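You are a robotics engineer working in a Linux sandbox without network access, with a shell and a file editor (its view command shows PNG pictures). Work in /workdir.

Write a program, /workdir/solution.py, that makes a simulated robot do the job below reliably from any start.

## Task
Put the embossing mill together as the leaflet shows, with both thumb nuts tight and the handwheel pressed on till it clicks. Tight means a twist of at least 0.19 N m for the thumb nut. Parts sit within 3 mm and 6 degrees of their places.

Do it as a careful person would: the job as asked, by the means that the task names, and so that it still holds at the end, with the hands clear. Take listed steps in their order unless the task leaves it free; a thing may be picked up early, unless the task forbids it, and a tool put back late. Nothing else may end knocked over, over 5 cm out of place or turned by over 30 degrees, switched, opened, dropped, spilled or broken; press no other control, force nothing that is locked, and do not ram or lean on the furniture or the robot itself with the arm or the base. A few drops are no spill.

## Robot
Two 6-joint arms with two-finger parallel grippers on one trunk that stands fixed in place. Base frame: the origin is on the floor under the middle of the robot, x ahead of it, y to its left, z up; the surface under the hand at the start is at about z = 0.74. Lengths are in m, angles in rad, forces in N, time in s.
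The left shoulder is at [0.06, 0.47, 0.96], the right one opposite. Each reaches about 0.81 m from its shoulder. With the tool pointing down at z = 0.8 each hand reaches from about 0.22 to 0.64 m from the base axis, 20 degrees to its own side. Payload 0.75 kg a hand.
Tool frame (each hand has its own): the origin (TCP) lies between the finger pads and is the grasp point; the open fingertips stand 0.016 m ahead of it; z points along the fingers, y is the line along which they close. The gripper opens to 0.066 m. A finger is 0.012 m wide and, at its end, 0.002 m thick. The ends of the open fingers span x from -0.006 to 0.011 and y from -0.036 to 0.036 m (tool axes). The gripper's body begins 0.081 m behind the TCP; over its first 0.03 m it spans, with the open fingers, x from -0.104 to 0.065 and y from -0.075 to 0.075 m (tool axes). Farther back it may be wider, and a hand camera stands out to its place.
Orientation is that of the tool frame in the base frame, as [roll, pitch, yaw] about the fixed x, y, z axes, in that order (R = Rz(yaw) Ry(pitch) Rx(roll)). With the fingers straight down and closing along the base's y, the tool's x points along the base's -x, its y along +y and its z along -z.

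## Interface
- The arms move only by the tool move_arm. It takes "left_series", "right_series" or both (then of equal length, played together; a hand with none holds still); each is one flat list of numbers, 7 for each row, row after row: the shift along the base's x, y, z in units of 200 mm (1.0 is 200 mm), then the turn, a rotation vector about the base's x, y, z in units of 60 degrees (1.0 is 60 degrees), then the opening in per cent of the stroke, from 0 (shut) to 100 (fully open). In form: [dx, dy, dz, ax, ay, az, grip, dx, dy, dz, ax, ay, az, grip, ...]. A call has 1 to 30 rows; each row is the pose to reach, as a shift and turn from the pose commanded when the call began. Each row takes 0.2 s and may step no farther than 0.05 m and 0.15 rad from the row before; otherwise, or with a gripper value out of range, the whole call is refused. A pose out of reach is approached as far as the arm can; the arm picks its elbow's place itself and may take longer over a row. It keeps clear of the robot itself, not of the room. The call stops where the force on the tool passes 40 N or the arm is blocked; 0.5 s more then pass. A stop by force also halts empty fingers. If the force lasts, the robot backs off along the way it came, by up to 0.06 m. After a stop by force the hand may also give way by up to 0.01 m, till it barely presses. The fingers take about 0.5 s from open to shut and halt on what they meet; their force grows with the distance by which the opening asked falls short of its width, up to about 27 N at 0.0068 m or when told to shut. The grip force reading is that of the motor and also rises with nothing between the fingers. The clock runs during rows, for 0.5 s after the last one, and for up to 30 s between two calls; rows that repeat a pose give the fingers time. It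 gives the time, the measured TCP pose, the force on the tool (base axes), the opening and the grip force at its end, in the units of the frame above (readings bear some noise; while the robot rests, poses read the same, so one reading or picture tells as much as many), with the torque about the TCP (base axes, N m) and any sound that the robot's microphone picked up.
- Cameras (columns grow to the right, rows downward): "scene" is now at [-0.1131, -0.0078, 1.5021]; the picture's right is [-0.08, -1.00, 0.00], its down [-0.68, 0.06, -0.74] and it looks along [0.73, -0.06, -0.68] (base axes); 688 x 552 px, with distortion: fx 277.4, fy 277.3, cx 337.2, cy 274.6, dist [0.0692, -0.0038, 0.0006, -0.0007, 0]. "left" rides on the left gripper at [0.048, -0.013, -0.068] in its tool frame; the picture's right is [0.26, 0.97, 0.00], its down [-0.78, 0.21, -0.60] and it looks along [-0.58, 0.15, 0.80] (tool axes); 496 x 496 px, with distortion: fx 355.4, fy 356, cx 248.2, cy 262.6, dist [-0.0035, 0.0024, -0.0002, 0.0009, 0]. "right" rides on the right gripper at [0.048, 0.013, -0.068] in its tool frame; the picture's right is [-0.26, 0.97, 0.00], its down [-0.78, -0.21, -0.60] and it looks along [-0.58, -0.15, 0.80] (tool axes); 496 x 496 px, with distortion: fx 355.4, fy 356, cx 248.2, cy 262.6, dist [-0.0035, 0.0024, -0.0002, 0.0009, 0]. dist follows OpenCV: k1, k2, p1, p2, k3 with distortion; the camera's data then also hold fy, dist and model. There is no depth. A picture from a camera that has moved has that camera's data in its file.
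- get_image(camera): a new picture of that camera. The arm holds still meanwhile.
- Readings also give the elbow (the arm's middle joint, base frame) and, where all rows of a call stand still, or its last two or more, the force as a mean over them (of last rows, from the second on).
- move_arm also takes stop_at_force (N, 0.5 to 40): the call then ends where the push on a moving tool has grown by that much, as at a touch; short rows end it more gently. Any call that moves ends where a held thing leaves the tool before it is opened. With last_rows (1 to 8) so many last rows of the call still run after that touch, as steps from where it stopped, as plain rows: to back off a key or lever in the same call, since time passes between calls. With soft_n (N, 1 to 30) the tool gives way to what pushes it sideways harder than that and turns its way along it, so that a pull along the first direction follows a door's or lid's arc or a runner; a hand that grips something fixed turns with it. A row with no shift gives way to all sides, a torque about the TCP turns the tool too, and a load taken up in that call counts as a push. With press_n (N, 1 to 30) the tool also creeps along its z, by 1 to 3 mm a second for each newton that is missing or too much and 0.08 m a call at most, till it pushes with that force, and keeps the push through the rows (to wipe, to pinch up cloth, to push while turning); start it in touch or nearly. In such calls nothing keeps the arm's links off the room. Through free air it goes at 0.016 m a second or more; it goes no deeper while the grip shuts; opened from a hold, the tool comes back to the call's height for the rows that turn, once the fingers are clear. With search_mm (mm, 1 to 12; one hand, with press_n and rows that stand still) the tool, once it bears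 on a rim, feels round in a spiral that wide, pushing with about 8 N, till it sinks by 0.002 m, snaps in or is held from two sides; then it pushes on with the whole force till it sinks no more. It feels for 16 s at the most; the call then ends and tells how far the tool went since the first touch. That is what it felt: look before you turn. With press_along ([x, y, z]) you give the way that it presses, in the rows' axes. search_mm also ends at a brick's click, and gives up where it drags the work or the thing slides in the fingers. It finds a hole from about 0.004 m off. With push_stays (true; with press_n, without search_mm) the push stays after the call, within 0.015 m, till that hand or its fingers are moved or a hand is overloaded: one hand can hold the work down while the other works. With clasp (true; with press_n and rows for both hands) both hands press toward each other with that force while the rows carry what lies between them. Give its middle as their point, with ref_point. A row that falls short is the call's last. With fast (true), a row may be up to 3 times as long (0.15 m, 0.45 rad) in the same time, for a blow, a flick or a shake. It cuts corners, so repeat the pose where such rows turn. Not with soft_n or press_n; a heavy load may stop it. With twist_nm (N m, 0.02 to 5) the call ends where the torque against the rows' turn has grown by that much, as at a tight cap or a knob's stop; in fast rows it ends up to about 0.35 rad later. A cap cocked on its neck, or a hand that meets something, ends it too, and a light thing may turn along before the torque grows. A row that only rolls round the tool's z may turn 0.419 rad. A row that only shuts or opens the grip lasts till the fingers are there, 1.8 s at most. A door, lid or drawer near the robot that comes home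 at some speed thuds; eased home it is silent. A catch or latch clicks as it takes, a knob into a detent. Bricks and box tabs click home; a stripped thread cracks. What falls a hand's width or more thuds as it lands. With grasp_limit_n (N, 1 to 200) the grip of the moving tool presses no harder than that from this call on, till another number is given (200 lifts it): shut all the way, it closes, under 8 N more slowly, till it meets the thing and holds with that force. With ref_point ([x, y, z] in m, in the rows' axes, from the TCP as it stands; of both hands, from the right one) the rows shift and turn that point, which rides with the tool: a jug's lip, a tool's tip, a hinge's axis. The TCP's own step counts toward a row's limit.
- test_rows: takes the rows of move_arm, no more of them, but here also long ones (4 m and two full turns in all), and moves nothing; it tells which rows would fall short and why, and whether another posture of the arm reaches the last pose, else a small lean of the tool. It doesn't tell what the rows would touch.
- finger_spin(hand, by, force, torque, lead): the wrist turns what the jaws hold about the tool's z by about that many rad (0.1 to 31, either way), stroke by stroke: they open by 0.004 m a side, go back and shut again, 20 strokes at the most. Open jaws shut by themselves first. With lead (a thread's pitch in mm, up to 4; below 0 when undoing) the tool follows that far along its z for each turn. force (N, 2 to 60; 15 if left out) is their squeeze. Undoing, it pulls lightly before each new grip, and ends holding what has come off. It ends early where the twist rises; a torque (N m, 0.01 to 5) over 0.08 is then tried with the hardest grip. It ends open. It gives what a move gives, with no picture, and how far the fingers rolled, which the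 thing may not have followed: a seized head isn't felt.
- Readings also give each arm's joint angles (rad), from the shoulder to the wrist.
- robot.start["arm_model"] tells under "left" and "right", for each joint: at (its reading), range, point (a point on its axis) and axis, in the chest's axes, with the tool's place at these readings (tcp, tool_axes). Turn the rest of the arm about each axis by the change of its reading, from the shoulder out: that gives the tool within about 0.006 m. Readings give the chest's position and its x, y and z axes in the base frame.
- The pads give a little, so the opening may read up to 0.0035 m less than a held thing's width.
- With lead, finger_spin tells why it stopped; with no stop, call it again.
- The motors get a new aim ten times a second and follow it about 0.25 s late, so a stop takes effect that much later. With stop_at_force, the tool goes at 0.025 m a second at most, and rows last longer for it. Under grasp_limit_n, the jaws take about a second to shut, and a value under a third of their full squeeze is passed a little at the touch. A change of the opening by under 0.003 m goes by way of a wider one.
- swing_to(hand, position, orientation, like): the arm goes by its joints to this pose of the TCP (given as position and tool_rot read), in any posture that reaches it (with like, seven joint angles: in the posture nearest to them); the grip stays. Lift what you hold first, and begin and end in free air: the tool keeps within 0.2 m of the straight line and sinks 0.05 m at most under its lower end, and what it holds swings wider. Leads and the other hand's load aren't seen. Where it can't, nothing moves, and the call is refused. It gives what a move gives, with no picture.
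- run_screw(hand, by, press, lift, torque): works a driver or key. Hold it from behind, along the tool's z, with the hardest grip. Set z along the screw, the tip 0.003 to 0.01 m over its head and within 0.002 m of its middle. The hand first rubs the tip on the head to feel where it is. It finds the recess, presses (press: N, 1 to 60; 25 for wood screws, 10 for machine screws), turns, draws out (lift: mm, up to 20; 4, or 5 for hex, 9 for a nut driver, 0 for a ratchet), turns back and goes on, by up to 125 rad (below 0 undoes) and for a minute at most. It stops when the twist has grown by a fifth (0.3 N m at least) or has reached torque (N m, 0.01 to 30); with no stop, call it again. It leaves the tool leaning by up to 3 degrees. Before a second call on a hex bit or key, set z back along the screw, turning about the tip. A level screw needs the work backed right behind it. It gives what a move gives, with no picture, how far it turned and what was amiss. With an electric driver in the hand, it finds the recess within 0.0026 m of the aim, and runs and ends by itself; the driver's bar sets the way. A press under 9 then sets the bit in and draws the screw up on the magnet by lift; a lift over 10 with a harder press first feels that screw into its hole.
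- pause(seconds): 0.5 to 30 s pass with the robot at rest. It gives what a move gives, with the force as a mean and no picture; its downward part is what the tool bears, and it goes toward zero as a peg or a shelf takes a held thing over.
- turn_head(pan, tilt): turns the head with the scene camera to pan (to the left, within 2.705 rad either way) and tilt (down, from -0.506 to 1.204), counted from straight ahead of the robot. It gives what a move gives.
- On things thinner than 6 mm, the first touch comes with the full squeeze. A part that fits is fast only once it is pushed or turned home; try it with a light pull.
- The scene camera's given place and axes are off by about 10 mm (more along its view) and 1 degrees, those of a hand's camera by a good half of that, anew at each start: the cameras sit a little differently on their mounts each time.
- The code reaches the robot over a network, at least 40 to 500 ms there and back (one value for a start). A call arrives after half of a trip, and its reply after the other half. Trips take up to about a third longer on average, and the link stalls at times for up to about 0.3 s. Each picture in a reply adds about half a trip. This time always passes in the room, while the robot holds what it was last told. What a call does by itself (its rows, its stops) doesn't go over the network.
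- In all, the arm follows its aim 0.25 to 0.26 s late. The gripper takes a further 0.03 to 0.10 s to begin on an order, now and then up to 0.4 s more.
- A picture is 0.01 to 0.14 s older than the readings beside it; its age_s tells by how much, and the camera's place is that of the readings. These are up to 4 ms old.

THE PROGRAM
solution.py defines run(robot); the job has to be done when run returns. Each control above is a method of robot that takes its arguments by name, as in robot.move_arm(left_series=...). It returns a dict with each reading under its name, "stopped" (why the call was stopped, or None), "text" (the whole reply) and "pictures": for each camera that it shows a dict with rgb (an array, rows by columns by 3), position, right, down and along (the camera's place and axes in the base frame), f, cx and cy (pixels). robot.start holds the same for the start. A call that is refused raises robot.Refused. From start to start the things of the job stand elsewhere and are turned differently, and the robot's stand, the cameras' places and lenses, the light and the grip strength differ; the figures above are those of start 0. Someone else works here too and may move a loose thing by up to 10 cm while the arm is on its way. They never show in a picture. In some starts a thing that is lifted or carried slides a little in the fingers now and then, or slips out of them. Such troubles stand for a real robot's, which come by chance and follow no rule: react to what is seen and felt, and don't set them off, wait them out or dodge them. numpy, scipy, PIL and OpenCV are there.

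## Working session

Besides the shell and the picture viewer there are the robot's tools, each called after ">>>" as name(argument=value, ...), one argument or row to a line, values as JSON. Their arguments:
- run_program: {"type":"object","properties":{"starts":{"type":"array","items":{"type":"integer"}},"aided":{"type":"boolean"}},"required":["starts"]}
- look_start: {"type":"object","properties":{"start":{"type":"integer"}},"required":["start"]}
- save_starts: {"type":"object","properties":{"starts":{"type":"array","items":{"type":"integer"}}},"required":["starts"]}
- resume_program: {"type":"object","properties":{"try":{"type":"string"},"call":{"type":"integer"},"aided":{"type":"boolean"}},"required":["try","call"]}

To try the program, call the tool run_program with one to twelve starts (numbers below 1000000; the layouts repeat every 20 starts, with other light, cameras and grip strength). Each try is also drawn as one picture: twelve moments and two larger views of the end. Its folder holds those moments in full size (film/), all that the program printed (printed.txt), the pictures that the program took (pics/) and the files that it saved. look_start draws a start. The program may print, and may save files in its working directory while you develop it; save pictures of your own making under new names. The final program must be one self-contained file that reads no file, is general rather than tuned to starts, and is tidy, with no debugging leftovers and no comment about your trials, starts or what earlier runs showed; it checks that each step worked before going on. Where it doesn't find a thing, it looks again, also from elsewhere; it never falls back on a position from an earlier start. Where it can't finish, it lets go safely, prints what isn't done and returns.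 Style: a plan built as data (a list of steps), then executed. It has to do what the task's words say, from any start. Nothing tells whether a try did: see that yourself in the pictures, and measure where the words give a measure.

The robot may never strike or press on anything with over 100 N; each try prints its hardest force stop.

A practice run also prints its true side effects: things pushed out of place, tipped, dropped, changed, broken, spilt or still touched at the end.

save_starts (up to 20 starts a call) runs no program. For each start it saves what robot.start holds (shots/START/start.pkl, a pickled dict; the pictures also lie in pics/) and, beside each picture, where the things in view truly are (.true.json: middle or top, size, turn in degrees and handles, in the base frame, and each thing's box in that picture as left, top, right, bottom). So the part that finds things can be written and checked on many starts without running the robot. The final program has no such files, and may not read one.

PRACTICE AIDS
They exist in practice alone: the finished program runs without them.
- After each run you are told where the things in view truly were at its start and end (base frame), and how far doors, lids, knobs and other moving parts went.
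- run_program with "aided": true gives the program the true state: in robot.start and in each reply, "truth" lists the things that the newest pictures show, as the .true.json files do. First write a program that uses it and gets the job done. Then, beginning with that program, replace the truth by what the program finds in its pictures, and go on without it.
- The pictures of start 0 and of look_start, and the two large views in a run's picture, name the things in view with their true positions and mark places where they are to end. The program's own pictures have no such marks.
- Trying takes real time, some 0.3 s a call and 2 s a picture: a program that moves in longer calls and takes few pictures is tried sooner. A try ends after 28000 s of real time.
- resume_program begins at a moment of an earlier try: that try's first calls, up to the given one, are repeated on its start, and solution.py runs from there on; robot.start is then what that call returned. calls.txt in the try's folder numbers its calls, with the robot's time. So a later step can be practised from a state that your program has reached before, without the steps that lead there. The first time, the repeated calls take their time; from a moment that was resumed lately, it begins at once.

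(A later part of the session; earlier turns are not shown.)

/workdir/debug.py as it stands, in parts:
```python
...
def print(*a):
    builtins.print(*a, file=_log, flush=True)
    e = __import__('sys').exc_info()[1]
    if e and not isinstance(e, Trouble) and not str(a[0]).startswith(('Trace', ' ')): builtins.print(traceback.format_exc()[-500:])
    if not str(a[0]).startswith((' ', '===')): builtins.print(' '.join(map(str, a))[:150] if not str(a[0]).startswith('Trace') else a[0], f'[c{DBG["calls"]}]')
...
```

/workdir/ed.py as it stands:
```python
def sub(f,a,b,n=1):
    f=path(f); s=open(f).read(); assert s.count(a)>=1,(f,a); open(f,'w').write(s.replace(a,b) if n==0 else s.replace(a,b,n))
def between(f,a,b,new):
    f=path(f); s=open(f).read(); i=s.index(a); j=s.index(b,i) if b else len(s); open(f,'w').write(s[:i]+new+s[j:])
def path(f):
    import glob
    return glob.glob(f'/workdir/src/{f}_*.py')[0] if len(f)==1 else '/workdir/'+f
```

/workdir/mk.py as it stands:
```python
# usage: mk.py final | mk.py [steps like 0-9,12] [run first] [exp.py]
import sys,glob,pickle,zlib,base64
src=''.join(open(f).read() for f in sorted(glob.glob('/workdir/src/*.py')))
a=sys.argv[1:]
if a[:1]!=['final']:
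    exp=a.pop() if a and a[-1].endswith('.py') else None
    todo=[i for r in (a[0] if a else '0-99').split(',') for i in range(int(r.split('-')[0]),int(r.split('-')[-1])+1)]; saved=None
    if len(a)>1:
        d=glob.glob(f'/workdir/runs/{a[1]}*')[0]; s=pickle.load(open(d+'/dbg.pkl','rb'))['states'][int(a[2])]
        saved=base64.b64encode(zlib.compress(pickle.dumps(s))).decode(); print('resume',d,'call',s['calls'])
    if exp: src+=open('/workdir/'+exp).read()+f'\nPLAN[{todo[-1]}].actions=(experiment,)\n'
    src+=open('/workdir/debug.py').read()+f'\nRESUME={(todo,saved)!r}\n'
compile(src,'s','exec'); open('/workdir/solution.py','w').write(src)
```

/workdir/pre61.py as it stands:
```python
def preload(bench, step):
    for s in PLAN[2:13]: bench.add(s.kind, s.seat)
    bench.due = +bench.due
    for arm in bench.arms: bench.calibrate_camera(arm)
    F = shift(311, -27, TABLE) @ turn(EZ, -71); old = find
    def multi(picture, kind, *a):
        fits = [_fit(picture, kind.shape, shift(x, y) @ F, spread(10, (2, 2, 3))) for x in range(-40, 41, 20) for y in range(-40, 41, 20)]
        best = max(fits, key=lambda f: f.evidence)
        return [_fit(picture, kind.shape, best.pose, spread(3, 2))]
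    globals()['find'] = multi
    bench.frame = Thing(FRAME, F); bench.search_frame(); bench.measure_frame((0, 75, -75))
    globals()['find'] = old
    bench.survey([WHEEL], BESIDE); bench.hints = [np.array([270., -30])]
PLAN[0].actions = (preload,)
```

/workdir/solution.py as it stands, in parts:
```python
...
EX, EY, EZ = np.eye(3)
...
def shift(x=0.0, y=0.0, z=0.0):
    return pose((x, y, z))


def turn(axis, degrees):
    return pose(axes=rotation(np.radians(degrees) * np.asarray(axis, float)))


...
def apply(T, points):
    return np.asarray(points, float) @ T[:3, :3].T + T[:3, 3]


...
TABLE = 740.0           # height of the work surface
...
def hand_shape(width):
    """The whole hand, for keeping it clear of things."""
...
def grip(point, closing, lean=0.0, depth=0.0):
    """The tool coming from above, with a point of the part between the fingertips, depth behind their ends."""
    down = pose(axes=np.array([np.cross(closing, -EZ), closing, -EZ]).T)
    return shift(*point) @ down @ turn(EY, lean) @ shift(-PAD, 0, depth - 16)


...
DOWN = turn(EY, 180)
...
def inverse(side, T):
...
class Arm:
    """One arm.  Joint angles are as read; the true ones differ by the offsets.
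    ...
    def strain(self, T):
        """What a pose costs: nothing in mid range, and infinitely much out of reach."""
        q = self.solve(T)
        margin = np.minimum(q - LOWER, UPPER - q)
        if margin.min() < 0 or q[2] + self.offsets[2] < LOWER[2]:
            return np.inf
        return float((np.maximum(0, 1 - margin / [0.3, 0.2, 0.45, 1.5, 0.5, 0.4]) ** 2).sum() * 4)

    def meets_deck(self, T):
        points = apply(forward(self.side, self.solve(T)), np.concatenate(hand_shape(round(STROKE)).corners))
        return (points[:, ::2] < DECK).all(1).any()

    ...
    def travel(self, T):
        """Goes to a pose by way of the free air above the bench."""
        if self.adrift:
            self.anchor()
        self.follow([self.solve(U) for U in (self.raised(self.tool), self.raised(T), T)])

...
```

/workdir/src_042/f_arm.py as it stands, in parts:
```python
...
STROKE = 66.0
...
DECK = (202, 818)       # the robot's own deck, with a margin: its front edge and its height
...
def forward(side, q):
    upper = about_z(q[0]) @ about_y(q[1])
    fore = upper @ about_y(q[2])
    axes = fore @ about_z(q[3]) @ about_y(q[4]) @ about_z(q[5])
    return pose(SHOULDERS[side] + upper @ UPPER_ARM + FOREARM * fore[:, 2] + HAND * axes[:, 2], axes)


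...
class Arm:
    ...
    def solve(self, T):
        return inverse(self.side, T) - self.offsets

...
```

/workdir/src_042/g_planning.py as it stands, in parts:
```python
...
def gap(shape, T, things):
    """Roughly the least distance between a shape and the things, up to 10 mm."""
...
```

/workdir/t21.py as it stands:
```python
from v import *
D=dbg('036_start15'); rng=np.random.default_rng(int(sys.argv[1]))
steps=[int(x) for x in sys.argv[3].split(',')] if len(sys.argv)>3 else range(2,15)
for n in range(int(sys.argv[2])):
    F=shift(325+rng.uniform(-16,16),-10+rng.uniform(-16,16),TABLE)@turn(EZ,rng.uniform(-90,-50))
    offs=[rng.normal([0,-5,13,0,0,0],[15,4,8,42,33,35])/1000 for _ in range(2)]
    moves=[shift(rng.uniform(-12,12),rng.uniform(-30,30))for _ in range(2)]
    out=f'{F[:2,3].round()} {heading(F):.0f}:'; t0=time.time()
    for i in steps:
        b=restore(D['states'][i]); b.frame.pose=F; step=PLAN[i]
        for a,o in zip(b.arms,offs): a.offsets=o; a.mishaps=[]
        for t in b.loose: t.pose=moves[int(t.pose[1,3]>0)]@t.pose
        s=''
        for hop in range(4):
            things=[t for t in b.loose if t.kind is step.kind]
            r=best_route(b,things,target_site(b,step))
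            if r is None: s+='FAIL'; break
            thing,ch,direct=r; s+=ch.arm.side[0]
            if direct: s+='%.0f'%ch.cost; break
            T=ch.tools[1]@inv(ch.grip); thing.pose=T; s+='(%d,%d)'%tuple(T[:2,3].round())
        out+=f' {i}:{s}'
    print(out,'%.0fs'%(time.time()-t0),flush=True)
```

>>> run_program(
  starts=[0],
)

```text
start 0: the program crashed; ended at 10 s after 7 calls; force stops 0; side effects: none; picture: runs/049_start0/film.png
truly, at the start (base frame, m): mill frame middle [0.528, -0.072, 0.797], turned -82.0 degrees; rubber roller middle [0.676, 0.172, 0.764], turned -180.0 degrees; brass roller middle [0.606, 0.161, 0.764], turned -180.0 degrees; bronze bearing middle [0.495, -0.225, 0.762], turned -90.0 degrees; pressure block middle [0.495, -0.34, 0.76], turned -90.0 degrees; clamp bar middle [0.58, -0.23, 0.758], turned -90.0 degrees; feed table middle [0.509, 0.226, 0.758], turned -90.0 degrees; bronze bearing middle [0.495, -0.282, 0.762], turned -90.0 degrees; pressure block middle [0.495, -0.397, 0.76], turned -90.0 degrees; clamp bar middle [0.58, -0.285, 0.758], turned -90.0 degrees; feed table middle [0.509, 0.116, 0.758], turned -90.0 degrees; thumb nut middle [0.665, -0.232, 0.755], turned 90.0 degrees; thumb nut middle [0.665, -0.294, 0.755], turned 90.0 degrees; handwheel middle [0.619, -0.381, 0.774], turned 0.0 degrees; bearing board middle [0.58, -0.31, 0.749], turned -90.0 degrees; roller board middle [0.584, 0.171, 0.747], turned -90.0 degrees
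truly, at the end (base frame, m): mill frame middle [0.528, -0.072, 0.797], turned -82.0 degrees; rubber roller middle [0.676, 0.172, 0.764], turned -180.0 degrees; brass roller middle [0.606, 0.161, 0.764], turned -180.0 degrees; bronze bearing middle [0.495, -0.225, 0.762], turned -90.0 degrees; pressure block middle [0.495, -0.34, 0.76], turned -90.0 degrees; clamp bar middle [0.58, -0.23, 0.758], turned -90.0 degrees; feed table middle [0.509, 0.226, 0.758], turned -90.0 degrees; bronze bearing middle [0.495, -0.282, 0.762], turned -90.0 degrees; pressure block middle [0.495, -0.397, 0.76], turned -90.0 degrees; clamp bar middle [0.58, -0.285, 0.758], turned -90.0 degrees; feed table middle [0.509, 0.116, 0.758], turned -90.0 degrees; thumb nut middle [0.665, -0.294, 0.755], turned 90.0 degrees; roller board middle [0.584, 0.171, 0.747], turned -90.0 degrees; bearing board middle [0.58, -0.31, 0.749], turned -90.0 degrees
117 0 [ 0.  0. -1.] robot 15 model 9 (row 15: the arm would meet the robot's body; [[162, 824], [162, 849], [174, 840], [181, 804], [181, 804]]
117 15 [-0.23 -0.12 -0.97] robot 22 model 13 (row 22: the arm would meet the robot's body; [[161, 837], [175, 808], [175, 808], [176, 843], [180, 796]]
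Traceback (most recent call last):
  File "solution.py", line 2147, in run
    arm.travel(shift(300, -55, 900) @ G)
    ~~~~~~~~~~^^^^^^^^^^^^^^^^^^^^^^^^^^
  File "solution.py", line 1030, in travel
    self.follow([self.solve(U) for U in (self.raised(self.tool), self.raised(T), T)])
    ~~~~~~~~~~~^^^^^^^^^^^^^^^^^^^^^^^^^^^^^^^^^^^^^^^^^^^^^^^^^^^^^^^^^^^^^^^^^^^^^^
  File "solution.py", line 986, in follow
    self.send(commands + commands[-1:] * (1 + (len(commands) > 4)))
    ~~~~~~~~~^^^^^^^^^^^^^^^^^^^^^^^^^^^^^^^^^^^^^^^^^^^^^^^^^^^^^^
  File "solution.py", line 965, in send
    self.answered(self.robot.move_arm(**{self.side + '_series': self.rows(some)}, **options), some[-1])
    ~~~~~~~~~~~~~^^^^^^^^^^^^^^^^^^^^^^^^^^^^^^^^^^^^^^^^^^^^^^^^^^^^^^^^^^^^^^^^^^^^^^^^^^^^^^^^^^^^^^
  File "solution.py", line 952, in answered
    self.give_up(reply['stopped'] or 'the pose is out of reach')
    ~~~~~~~~~~~~^^^^^^^^^^^^^^^^^^^^^^^^^^^^^^^^^^^^^^^^^^^^^^^^
  File "solution.py", line 957, in give_up
    raise Trouble(f'the {self.side} arm: {why}')
<run_path>.Trouble: the right arm: the pose is out of reach
```

```bash
cd /workdir && python3 mk.py final && cat >> solution.py <<'E'

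def run(robot):
    arm = Arm(robot, 'right'); C = np.concatenate(hand_shape(66).corners)
    arm.travel(shift(320, -100, 930) @ DOWN)
    cases = [(y, l) for y in (117, -63, 90, -90, 0, 180, 45, -135) for l in (0, 15, -15, 25, -25, 38, -38)]
    for yaw, lean in cases:
        G = turn(EZ, yaw) @ grip((0, 0, 3), EX, lean)
        Ts = [shift(x, -55, TABLE) @ G for x in range(258, 183, -3)]
        if G[0, 2] > 0.05 or max(arm.strain(T) for T in Ts + [shift(300, -55, 900) @ G]) > 6: continue
        q = inverse('right', shift(300, -55, 900) @ G)
        rows = arm.rows([arm.command + (q - arm.command) * i / 4 for i in range(1, 5)] + [inverse('right', T) for T in Ts])
        try: text = robot.test_rows(right_series=rows)['text']
        except Exception as e: print(yaw, lean, e); continue
        first = int(text.split('row ')[1].split(',')[0].split(' ')[0]) - 4 if 'row ' in text else None
        model = next((i + 1 for i, T in enumerate(Ts) if arm.meets_deck(T)), None)
        pts = apply(Ts[max(first or 25, 1) - 1], C); pts = np.unique(pts[pts[:, 2] < 850][:, ::2].round().astype(int), axis=0)
        print(yaw, lean, G[:3, 2].round(2), 'robot', first, 'model', model, pts[:4].tolist(), '' if first and first > 0 and 'body' in text else (text[:200], q.round(2)))
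E
```

```text
(no output)
```

>>> run_program(
  starts=[0],
)

```text
start 0: the program crashed; ended at 8 s after 11 calls; force stops 0; side effects: none; picture: runs/050_start0/film.png
truly, at the start (base frame, m): mill frame middle [0.528, -0.072, 0.797], turned -82.0 degrees; rubber roller middle [0.676, 0.172, 0.764], turned -180.0 degrees; brass roller middle [0.606, 0.161, 0.764], turned -180.0 degrees; bronze bearing middle [0.495, -0.225, 0.762], turned -90.0 degrees; pressure block middle [0.495, -0.34, 0.76], turned -90.0 degrees; clamp bar middle [0.58, -0.23, 0.758], turned -90.0 degrees; feed table middle [0.509, 0.226, 0.758], turned -90.0 degrees; bronze bearing middle [0.495, -0.282, 0.762], turned -90.0 degrees; pressure block middle [0.495, -0.397, 0.76], turned -90.0 degrees; clamp bar middle [0.58, -0.285, 0.758], turned -90.0 degrees; feed table middle [0.509, 0.116, 0.758], turned -90.0 degrees; thumb nut middle [0.665, -0.232, 0.755], turned 90.0 degrees; thumb nut middle [0.665, -0.294, 0.755], turned 90.0 degrees; handwheel middle [0.619, -0.381, 0.774], turned 0.0 degrees; bearing board middle [0.58, -0.31, 0.749], turned -90.0 degrees; roller board middle [0.584, 0.171, 0.747], turned -90.0 degrees
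truly, at the end (base frame, m): mill frame middle [0.528, -0.072, 0.797], turned -82.0 degrees; rubber roller middle [0.676, 0.172, 0.764], turned -180.0 degrees; brass roller middle [0.606, 0.161, 0.764], turned -180.0 degrees; bronze bearing middle [0.495, -0.225, 0.762], turned -90.0 degrees; pressure block middle [0.495, -0.34, 0.76], turned -90.0 degrees; clamp bar middle [0.58, -0.23, 0.758], turned -90.0 degrees; feed table middle [0.509, 0.226, 0.758], turned -90.0 degrees; bronze bearing middle [0.495, -0.282, 0.762], turned -90.0 degrees; pressure block middle [0.495, -0.397, 0.76], turned -90.0 degrees; clamp bar middle [0.58, -0.285, 0.758], turned -90.0 degrees; feed table middle [0.509, 0.116, 0.758], turned -90.0 degrees; thumb nut middle [0.665, -0.232, 0.755], turned 90.0 degrees; thumb nut middle [0.665, -0.294, 0.755], turned 90.0 degrees; handwheel middle [0.619, -0.381, 0.774], turned 0.0 degrees; roller board middle [0.584, 0.171, 0.747], turned -90.0 degrees; bearing board middle [0.58, -0.31, 0.749], turned -90.0 degrees
117 0 [ 0.  0. -1.] robot 11 model 5 [[162, 824], [162, 849], [174, 840], [181, 804]] 
117 15 [-0.23 -0.12 -0.97] robot 18 model 9 [[161, 837], [175, 808], [176, 843], [180, 796]] 
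117 25 [-0.38 -0.19 -0.91] robot 0 model 13 [[155, 842], [164, 808], [166, 745], [167, 745]] ('right hand would fall short: row 4, 5, 26, 27, 28, 29 (row 4: the arm would meet the other arm; short by 0.006 m and 0.105 rad; no clear posture reaches the last pose from here)', array([0.95, 0.83, 0.81, 0.21, 1.88, 0.51]))
-63 0 [ 0.  0. -1.] robot 0 model 3 [[80, 845], [101, 845], [123, 845], [126, 840]] ('right hand would fall short: row 4, 5, 6, 7, 8, 9, 10, 11, 12, 13, 14, 15, 16, 17, 18, 19, 20, 21, 22, 23, 24, 25, 26, 27, 28, 29 (row 4: joint 6 at its end (1 is at the shoulder); short by 0.003 m an', array([ 1.05,  0.47,  1.38,  0.  ,  1.29, -2.56]))
-63 -15 [-0.23 -0.12 -0.97] robot 0 model 8 [[149, 844], [151, 809], [152, 798], [158, 844]] ('right hand would fall short: row 4, 5, 6, 7, 8, 9, 10, 11, 12, 13, 14, 15, 16, 17, 18, 19, 20, 21, 22, 23, 24, 25, 26, 27, 28, 29 (row 4: joint 6 at its end (1 is at the shoulder); short by 0.004 m an', array([ 0.99,  0.65,  1.09,  0.13,  1.63, -2.63]))
-63 -25 [-0.38 -0.19 -0.91] robot 0 model 12 [[161, 799], [161, 809], [165, 843], [166, 745]] ('right hand would fall short: row 4, 5, 6, 7, 8, 9, 10, 11, 12, 13, 14, 15, 16, 17, 18, 19, 20, 21, 22, 23, 24, 25, 26, 27, 28, 29 (row 4: the arm would meet the other arm; short by 0.004 m and 2.199 r', array([ 0.96,  0.8 ,  0.86,  0.21,  1.87, -2.63]))
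90 0 [ 0.  0. -1.] robot 10 model 13 [[169, 824], [169, 849], [208, 804], [208, 824]] 
Traceback (most recent call last):
  File "solution.py", line 2152, in run
    first = int(text.split('row ')[1].split(',')[0].split(' ')[0]) - 4 if 'row ' in text else None
            ~~~^^^^^^^^^^^^^^^^^^^^^^^^^^^^^^^^^^^^^^^^^^^^^^^^^^^
ValueError: invalid literal for int() with base 10: 'is'
```

```bash
cd /workdir && export OMP_NUM_THREADS=1 OPENBLAS_NUM_THREADS=1 && (python3 t21.py 1 5 > /tmp/a1.txt & python3 t21.py 2 5 > /tmp/a2.txt; wait) && python3 - <<'E'
from ed import sub
sub('f',"DECK = (202, 818)       # the robot's own deck, with a margin: its front edge and its height","DECK = (180, 832)       # the front edge and the height of the robot's own deck")
sub('f','''    def meets_deck(self, T):
        points = apply(forward(self.side, self.solve(T)), np.concatenate(hand_shape(round(STROKE)).corners))
        return (points[:, ::2] < DECK).all(1).any()
''','''    def deck_gap(self, T):
        """How far the open hand stays in front of the deck, both in truth and as the robot reckons."""
        corners = np.concatenate(hand_shape(round(STROKE)).corners)
        points = np.concatenate([apply(U, corners) for U in (T, forward(self.side, self.solve(T)))])
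        return points[points[:, 2] < DECK[1], 0].min(initial=np.inf) - DECK[0]
''')
sub('g',"least = -np.inf if arm.meets_deck(T) else min(least, gap(hand, T, site.things))","least = min(least, 0.6 * arm.deck_gap(T) - 5, gap(hand, T, site.things))")
E
grep -n meets_deck src/*; (python3 t21.py 1 5 > /tmp/b1.txt & python3 t21.py 2 5 > /tmp/b2.txt; wait); for i in 1 2; do paste -d'\n' /tmp/a$i.txt /tmp/b$i.txt; done
```

```text
Still running in the background as job /tmp/bash_jobs.1000/0158e4053cd2 (pid 13713).
```

```bash
cat /tmp/bash_jobs.1000/0158e4053cd2/stdout /tmp/bash_jobs.1000/0158e4053cd2/stderr; cd /workdir && python3 mk.py 0,13-14 && cat pre61.py >> solution.py
```

```text
[325.   4.] -84: 2:l5 3:r2 4:r1 5:l0 6:r5 7:r5 8:r7 9:r2 10:r(450,55)l1 11:r(330,-230)r2 12:l6 13:l2 14:r1 101s
[325.   4.] -84: 2:l5 3:r2 4:r1 5:l0 6:r5 7:r5 8:r7 9:r2 10:r(450,55)l1 11:r(330,-230)r2 12:l6 13:l2 14:r1 84s
[317.  -2.] -79: 2:l4 3:r1 4:r1 5:l0 6:r5 7:r5 8:r6 9:r3 10:r(450,55)l1 11:r(330,-230)r1 12:l5 13:l2 14:r1 49s
[317.  -2.] -79: 2:l4 3:r1 4:r1 5:l0 6:r5 7:r5 8:r6 9:r3 10:r(450,55)l1 11:r(330,-230)r1 12:l5 13:l2 14:r1 48s
[311.  -5.] -56: 2:l3 3:r1 4:r1 5:l0 6:r4 7:r5 8:r3 9:r4 10:r(330,-230)r4 11:r(330,-230)r1 12:l3 13:l2 14:r1 24s
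[311.  -5.] -56: 2:l3 3:r1 4:r1 5:l0 6:r4 7:r5 8:r3 9:r4 10:r(330,-230)r4 11:r(330,-230)r1 12:l3 13:l2 14:r1 25s
[337. -11.] -79: 2:l3 3:r1 4:r1 5:l0 6:r5 7:r5 8:r6 9:r3 10:r(450,55)l1 11:r(330,-230)r1 12:l10 13:l2 14:r1 95s
[337. -11.] -79: 2:l3 3:r1 4:r1 5:l0 6:r5 7:r5 8:r6 9:r3 10:r(450,55)l1 11:r(330,-230)r1 12:l10 13:l2 14:r1 94s
[338.   0.] -55: 2:l3 3:r1 4:r1 5:l0 6:r5 7:r5 8:r5 9:r4 10:r(450,78)l1 11:r(330,-230)r1 12:l3 13:l2 14:r1 42s
[338.   0.] -55: 2:l3 3:r1 4:r1 5:l0 6:r5 7:r5 8:r5 9:r4 10:r(450,78)l1 11:r(330,-230)r1 12:l3 13:l2 14:r1 32s
[317. -16.] -57: 2:l5 3:r1 4:r1 5:l0 6:r4 7:r5 8:r3 9:r4 10:r(330,-230)r3 11:r(330,-230)r1 12:l3 13:l3 14:r1 24s
[317. -16.] -57: 2:l5 3:r1 4:r1 5:l0 6:r4 7:r5 8:r3 9:r4 10:r(330,-230)r3 11:r(330,-230)r1 12:l3 13:l3 14:r1 24s
[315. -15.] -70: 2:l3 3:r1 4:r1 5:l0 6:r4 7:r5 8:r3 9:r3 10:r(330,-230)r4 11:r(330,-230)r2 12:l4 13:l2 14:r1 22s
[315. -15.] -70: 2:l3 3:r1 4:r1 5:l0 6:r4 7:r5 8:r3 9:r3 10:r(330,-230)r4 11:r(330,-230)r2 12:l4 13:l2 14:r1 22s
[337. -12.] -54: 2:l5 3:r1 4:r1 5:l0 6:r5 7:r5 8:r3 9:r4 10:r(450,55)l1 11:r(330,-230)r1 12:l3 13:l3 14:r1 35s
[337. -12.] -54: 2:l5 3:r1 4:r1 5:l0 6:r5 7:r5 8:r3 9:r4 10:r(450,55)l1 11:r(330,-230)r1 12:l3 13:l3 14:r1 33s
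[334. -13.] -82: 2:l3 3:r1 4:r1 5:l0 6:r5 7:r5 8:r6 9:r3 10:r(450,55)l1 11:r(330,-230)r2 12:l13 13:l2 14:r1 80s
[334. -13.] -82: 2:l3 3:r1 4:r1 5:l0 6:r5 7:r5 8:r6 9:r3 10:r(450,55)l1 11:r(330,-230)r2 12:l13 13:l2 14:r1 89s
[316.  -4.] -68: 2:l3 3:r1 4:r1 5:l0 6:r4 7:r5 8:r4 9:r2 10:r(450,55)l1 11:r(330,-230)r1 12:l3 13:l2 14:r1 24s
[316.  -4.] -68: 2:l3 3:r1 4:r1 5:l0 6:r4 7:r5 8:r4 9:r2 10:r(450,55)l1 11:r(330,-230)r1 12:l3 13:l2 14:r1 26s
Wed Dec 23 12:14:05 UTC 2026
```

>>> resume_program(
  try="044_start61",
  call=965,
)

```text
start 61: the program ran to its end; ended at 1756 s after 142 calls; force stops 0; side effects: none; picture: runs/051_start61/film.png
truly, at the start (base frame, m): mill frame middle [0.552, -0.04, 0.797], turned -93.0 degrees; rubber roller middle [0.672, 0.2, 0.764], turned -180.0 degrees; brass roller middle [0.602, 0.19, 0.764], turned -180.0 degrees; bronze bearing middle [0.495, -0.225, 0.762], turned -90.0 degrees; pressure block middle [0.495, -0.34, 0.76], turned -90.0 degrees; clamp bar middle [0.58, -0.23, 0.758], turned -90.0 degrees; feed table middle [0.505, 0.255, 0.758], turned -90.0 degrees; bronze bearing middle [0.495, -0.282, 0.762], turned -90.0 degrees; pressure block middle [0.495, -0.397, 0.76], turned -90.0 degrees; clamp bar middle [0.58, -0.285, 0.758], turned -90.0 degrees; feed table middle [0.505, 0.145, 0.758], turned -90.0 degrees; thumb nut middle [0.665, -0.232, 0.755], turned 90.0 degrees; thumb nut middle [0.665, -0.294, 0.755], turned 90.0 degrees; handwheel middle [0.619, -0.381, 0.774], turned 0.0 degrees; roller board middle [0.58, 0.2, 0.747], turned -90.0 degrees; bearing board middle [0.58, -0.31, 0.749], turned -90.0 degrees
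truly, at the end (base frame, m): mill frame middle [0.311, -0.027, 0.797], turned -71.0 degrees; rubber roller middle [0.312, -0.027, 0.78], turned 19.0 degrees; brass roller middle [0.315, -0.035, 0.812], turned -161.0 degrees; bronze bearing middle [0.329, -0.079, 0.799], turned 109.0 degrees; pressure block middle [0.294, 0.026, 0.824], turned 109.0 degrees; clamp bar middle [0.329, -0.078, 0.84], turned 109.0 degrees; feed table middle [0.264, -0.042, 0.791], turned -72.0 degrees; pressure block middle [0.329, -0.078, 0.824], turned 109.0 degrees; clamp bar middle [0.294, 0.025, 0.84], turned 109.0 degrees; feed table middle [0.359, -0.011, 0.791], turned 109.0 degrees; thumb nut middle [0.35, -0.072, 0.852], turned -150.0 degrees; thumb nut middle [0.314, 0.033, 0.852], turned -57.0 degrees; handwheel middle [0.338, -0.101, 0.812], turned -161.0 degrees; bearing board middle [0.578, -0.31, 0.749], turned -90.0 degrees; roller board middle [0.577, 0.201, 0.747], turned -90.0 degrees
The mill is put together. [c142]
END 142 calls, 29 pictures, 267 s real, 53 s cpu [c142]
```

```bash
cd /workdir && sed -n '/=== step 13/,/=== step 14/p' runs/051_start61/log.txt | grep -v "    fit\|push" | cut -c1-170 | head -60
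```

```text
=== step 13 feed table by the dowels: call 38, t 1591.3, 95 s real, 31 s cpu
      mv r c39 err [ 2.26  1.05 -0.4   0.2   0.1   0.27] F [1.8, 4.2, 0.4] w 66.0
  P12 right call 40 tool [248.42 -94.02 976.01] w 66.0
      mv r c41 err [ 0.1  -1.22 -1.31 -0.46 -0.12 -0.2 ] F [0.6, -0.3, 1.6] w 66.0
  P13 right call 42 tool [ 245.83 -103.1   921.42] w 66.0
      mv r c43 err [-1.71 -0.83 -2.11 -0.23  0.08  0.13] F [-1.7, -4.0, -1.1] w 66.0
  P14 right call 44 tool [255.53 -94.37 920.62] w 66.0
      mv r c47 err [ 1.71 -0.28 -2.16 -0.08  0.34  0.26] F [-1.7, -3.3, 0.7] w 66.0
  P15 right call 48 tool [247.96  26.21 908.43] w 66.0
   fit_all 0.75
   examine feed table True at [220.31 -55.06 750.  ] up [ 0.01 -0.32  0.95]
   loose 10 calls [('feed table', 220, -55, 750, 109)]
 pick feed table at [220.31 -55.06 750.  ] by right cost 13.9 grip [  0.   -14.84  15.56] leans [6, 25]
      mv r c51 err [-1.29  0.8   0.23  0.13 -0.03 -0.34] F [0.4, 0.6, 2.0] w 66.0
  P16 right call 52 tool [235.38 -49.4  825.55] w 66.0
      mv r c53 err [ 1.36  0.32  1.28 -0.13 -0.09  0.24] F [0.4, 1.3, 1.6] w 66.0
  P17 right call 54 tool [233.64 -53.04 792.2 ] w 66.0
      mv r c56 err [ 0.85  1.08  0.07  0.31  0.16 -0.15] F [0.3, 0.6, 2.3] w 66.0
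      mv r c57 err [ 0.35 -0.81 -0.71  0.1   0.05 -0.23] F [0.8, 0.8, 1.9] w 66.0
      mv r c58 err [-0.34 -0.09  0.52 -0.23  0.1   0.14] F [-0.9, -4.6, 1.2] w 66.0
      mv r c59 err [ 0.14  1.22  1.18  0.24 -0.18  0.17] F [1.7, 2.0, 1.6] w 66.0
      mv r c60 err [-0.8   0.53  0.68  0.23 -0.05 -0.01] F [0.3, 0.8, 1.8] w 66.0
      mv r c61 err [-0.15 -0.35 -0.37  0.03 -0.13  0.07] F [0.3, 2.0, 0.9] w 66.0
   shut 57.1 33.0
      mv r c63 err [-0.91 -1.06 -0.28 -0.26  0.16 -0.13] F [0.1, 1.2, -4.7] w 57.1
      mv r c64 err [-0.33 -1.85 -3.89 -0.23  0.08  0.31] F [-0.1, 1.1, -3.3] w 57.1
  P18 right call 65 tool [228.7  -58.18 904.34] w 57.1
      mv r c67 err [ 0.3   3.13  3.88  0.58  0.09 -0.78] F [-1.1, 0.8, 1.4] w 57.1
  P19 right call 68 tool [255.16 -38.69 830.79] w 57.1
   => along 29.40 (29.6) aside 4.84 off [-3.62  2.87 29.4   0.01  0.37 -0.73]
      mv r c69 err [ 1.05  0.2   1.17 -0.36 -0.44  0.14] F [-0.2, 0.3, 1.4] w 57.1
      mv r c70 err [-1.11  0.09 -0.72  0.14  0.23  0.03] F [0.2, 1.6, 1.1] w 57.1
      mv r c71 err [-1.11  0.1  -0.67 -0.22  0.06  0.57] F [-0.4, -0.1, -1.4] w 57.1
      mv r c72 err [-0.91 -0.09 -0.3  -0.03  0.04 -0.1 ] F [-0.4, -0.7, -1.7] w 57.1
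      mv r c73 err [ 0.25  0.3   0.33  0.06 -0.19  0.01] F [-1.0, 1.6, -1.9] w 57.1
  P20 right call 74 tool [253.97 -42.85 813.57] w 57.1
   => along 12.35 (12.4) aside 0.88 off [-0.24  0.84 12.35  0.15  0.   -0.04]
   feel_in (6, 7) True in 11 steps, F [1.  0.2 2.5]
      mv contact r c86 err [-0.02  0.03  2.8   0.27 -0.08 -0.15] F [-0.4, -4.2, 3.5] w 57.1
  P21 right call 89 tool [253.58 -43.11 801.48] w 57.1
   => along 0.15 (0.3) aside 0.32 off [-0.16  0.2   0.15  0.16  0.29 -0.24]
      mv r c92 err [-0.63 -0.2   0.1   0.48  0.17 -0.25] F [0.2, 1.1, -3.1] w 63.7
  P22 right call 94 tool [252.84 -43.27 822.91] w 63.7
   inspect -0.0 (0.1) score 0.88 frame [313.98 -21.48] -70.5
=== step 14 handwheel: call 94, t 1690.6, 199 s real, 49 s cpu
```

View /workdir/runs/051_start61/film.png

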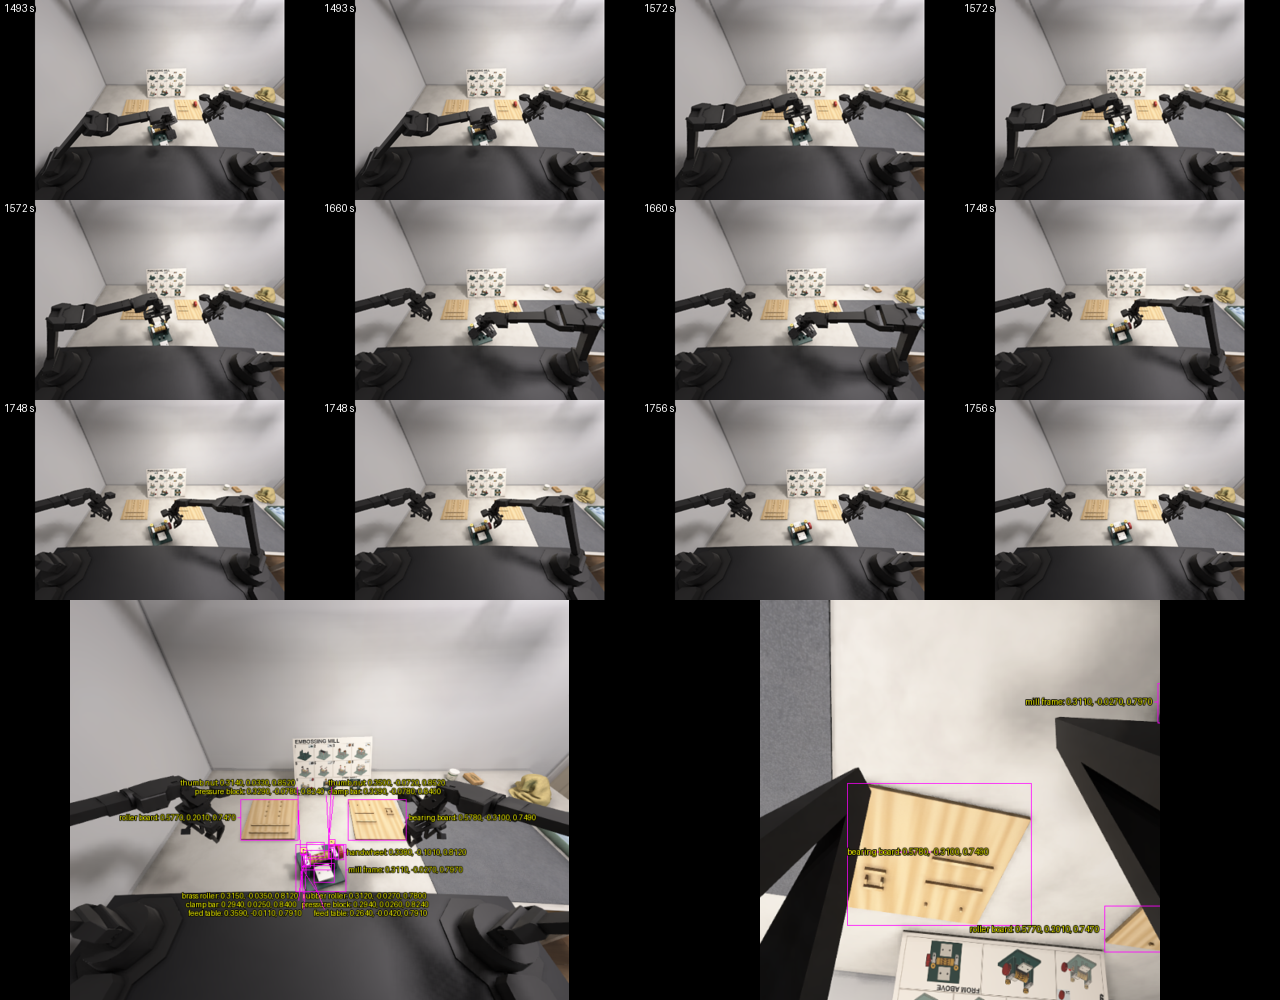

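```bash
cd /workdir && python3 mk.py final && cp solution.py final_052.py && cp -r src src_052 && md5sum solution.py && awk 'length>120' solution.py | wc -l && diff final_044.py solution.py; python3 -m pyflakes solution.py 2>&1 | head
```

```text
1a99d05a2f374ea24a6031153002fca9  solution.py
0
836c836
< DECK = (202, 818)       # the robot's own deck, with a margin: its front edge and its height
---
> DECK = (180, 832)       # the front edge and the height of the robot's own deck
926,928c926,930
<     def meets_deck(self, T):
<         points = apply(forward(self.side, self.solve(T)), np.concatenate(hand_shape(round(STROKE)).corners))
<         return (points[:, ::2] < DECK).all(1).any()
---
>     def deck_gap(self, T):
>         """How far the open hand stays in front of the deck, both in truth and as the robot reckons."""
>         corners = np.concatenate(hand_shape(round(STROKE)).corners)
>         points = np.concatenate([apply(U, corners) for U in (T, forward(self.side, self.solve(T)))])
>         return points[points[:, 2] < DECK[1], 0].min(initial=np.inf) - DECK[0]
1165c1167
<             least = -np.inf if arm.meets_deck(T) else min(least, gap(hand, T, site.things))
---
>             least = min(least, 0.6 * arm.deck_gap(T) - 5, gap(hand, T, site.things))
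1604,1605c1606
<             bench.forget(things)
<             bring_frame(bench, step)
---
>             make_room(bench, step, things)
1980c1981
<         raise Trouble('the mill frame is out of reach')
---
>         raise Trouble('no grip gets hold of the mill frame')
2031a2033,2045
> 
> 
> def make_room(bench, step, things):
>     """Slides the frame off a part that lies close by it, though not toward the robot; or else to the workplace."""
>     away = min(((WORKPLACE[:3, 3] - thing.middle) * [1, 1, 0] for thing in things), key=np.linalg.norm)
>     aside = WORKPLACE[:3, 3] + 55 * unit((max(away[0], 0), away[1], 0))
>     try:
>         if np.linalg.norm(away) > 170:
>             bring_frame(bench, step)
>         elif np.linalg.norm(aside - bench.frame.pose[:3, 3]) > 25:
>             tow(bench, aside)
>     finally:
>         bench.forget(things)
python3.13: No module named pyflakes
```

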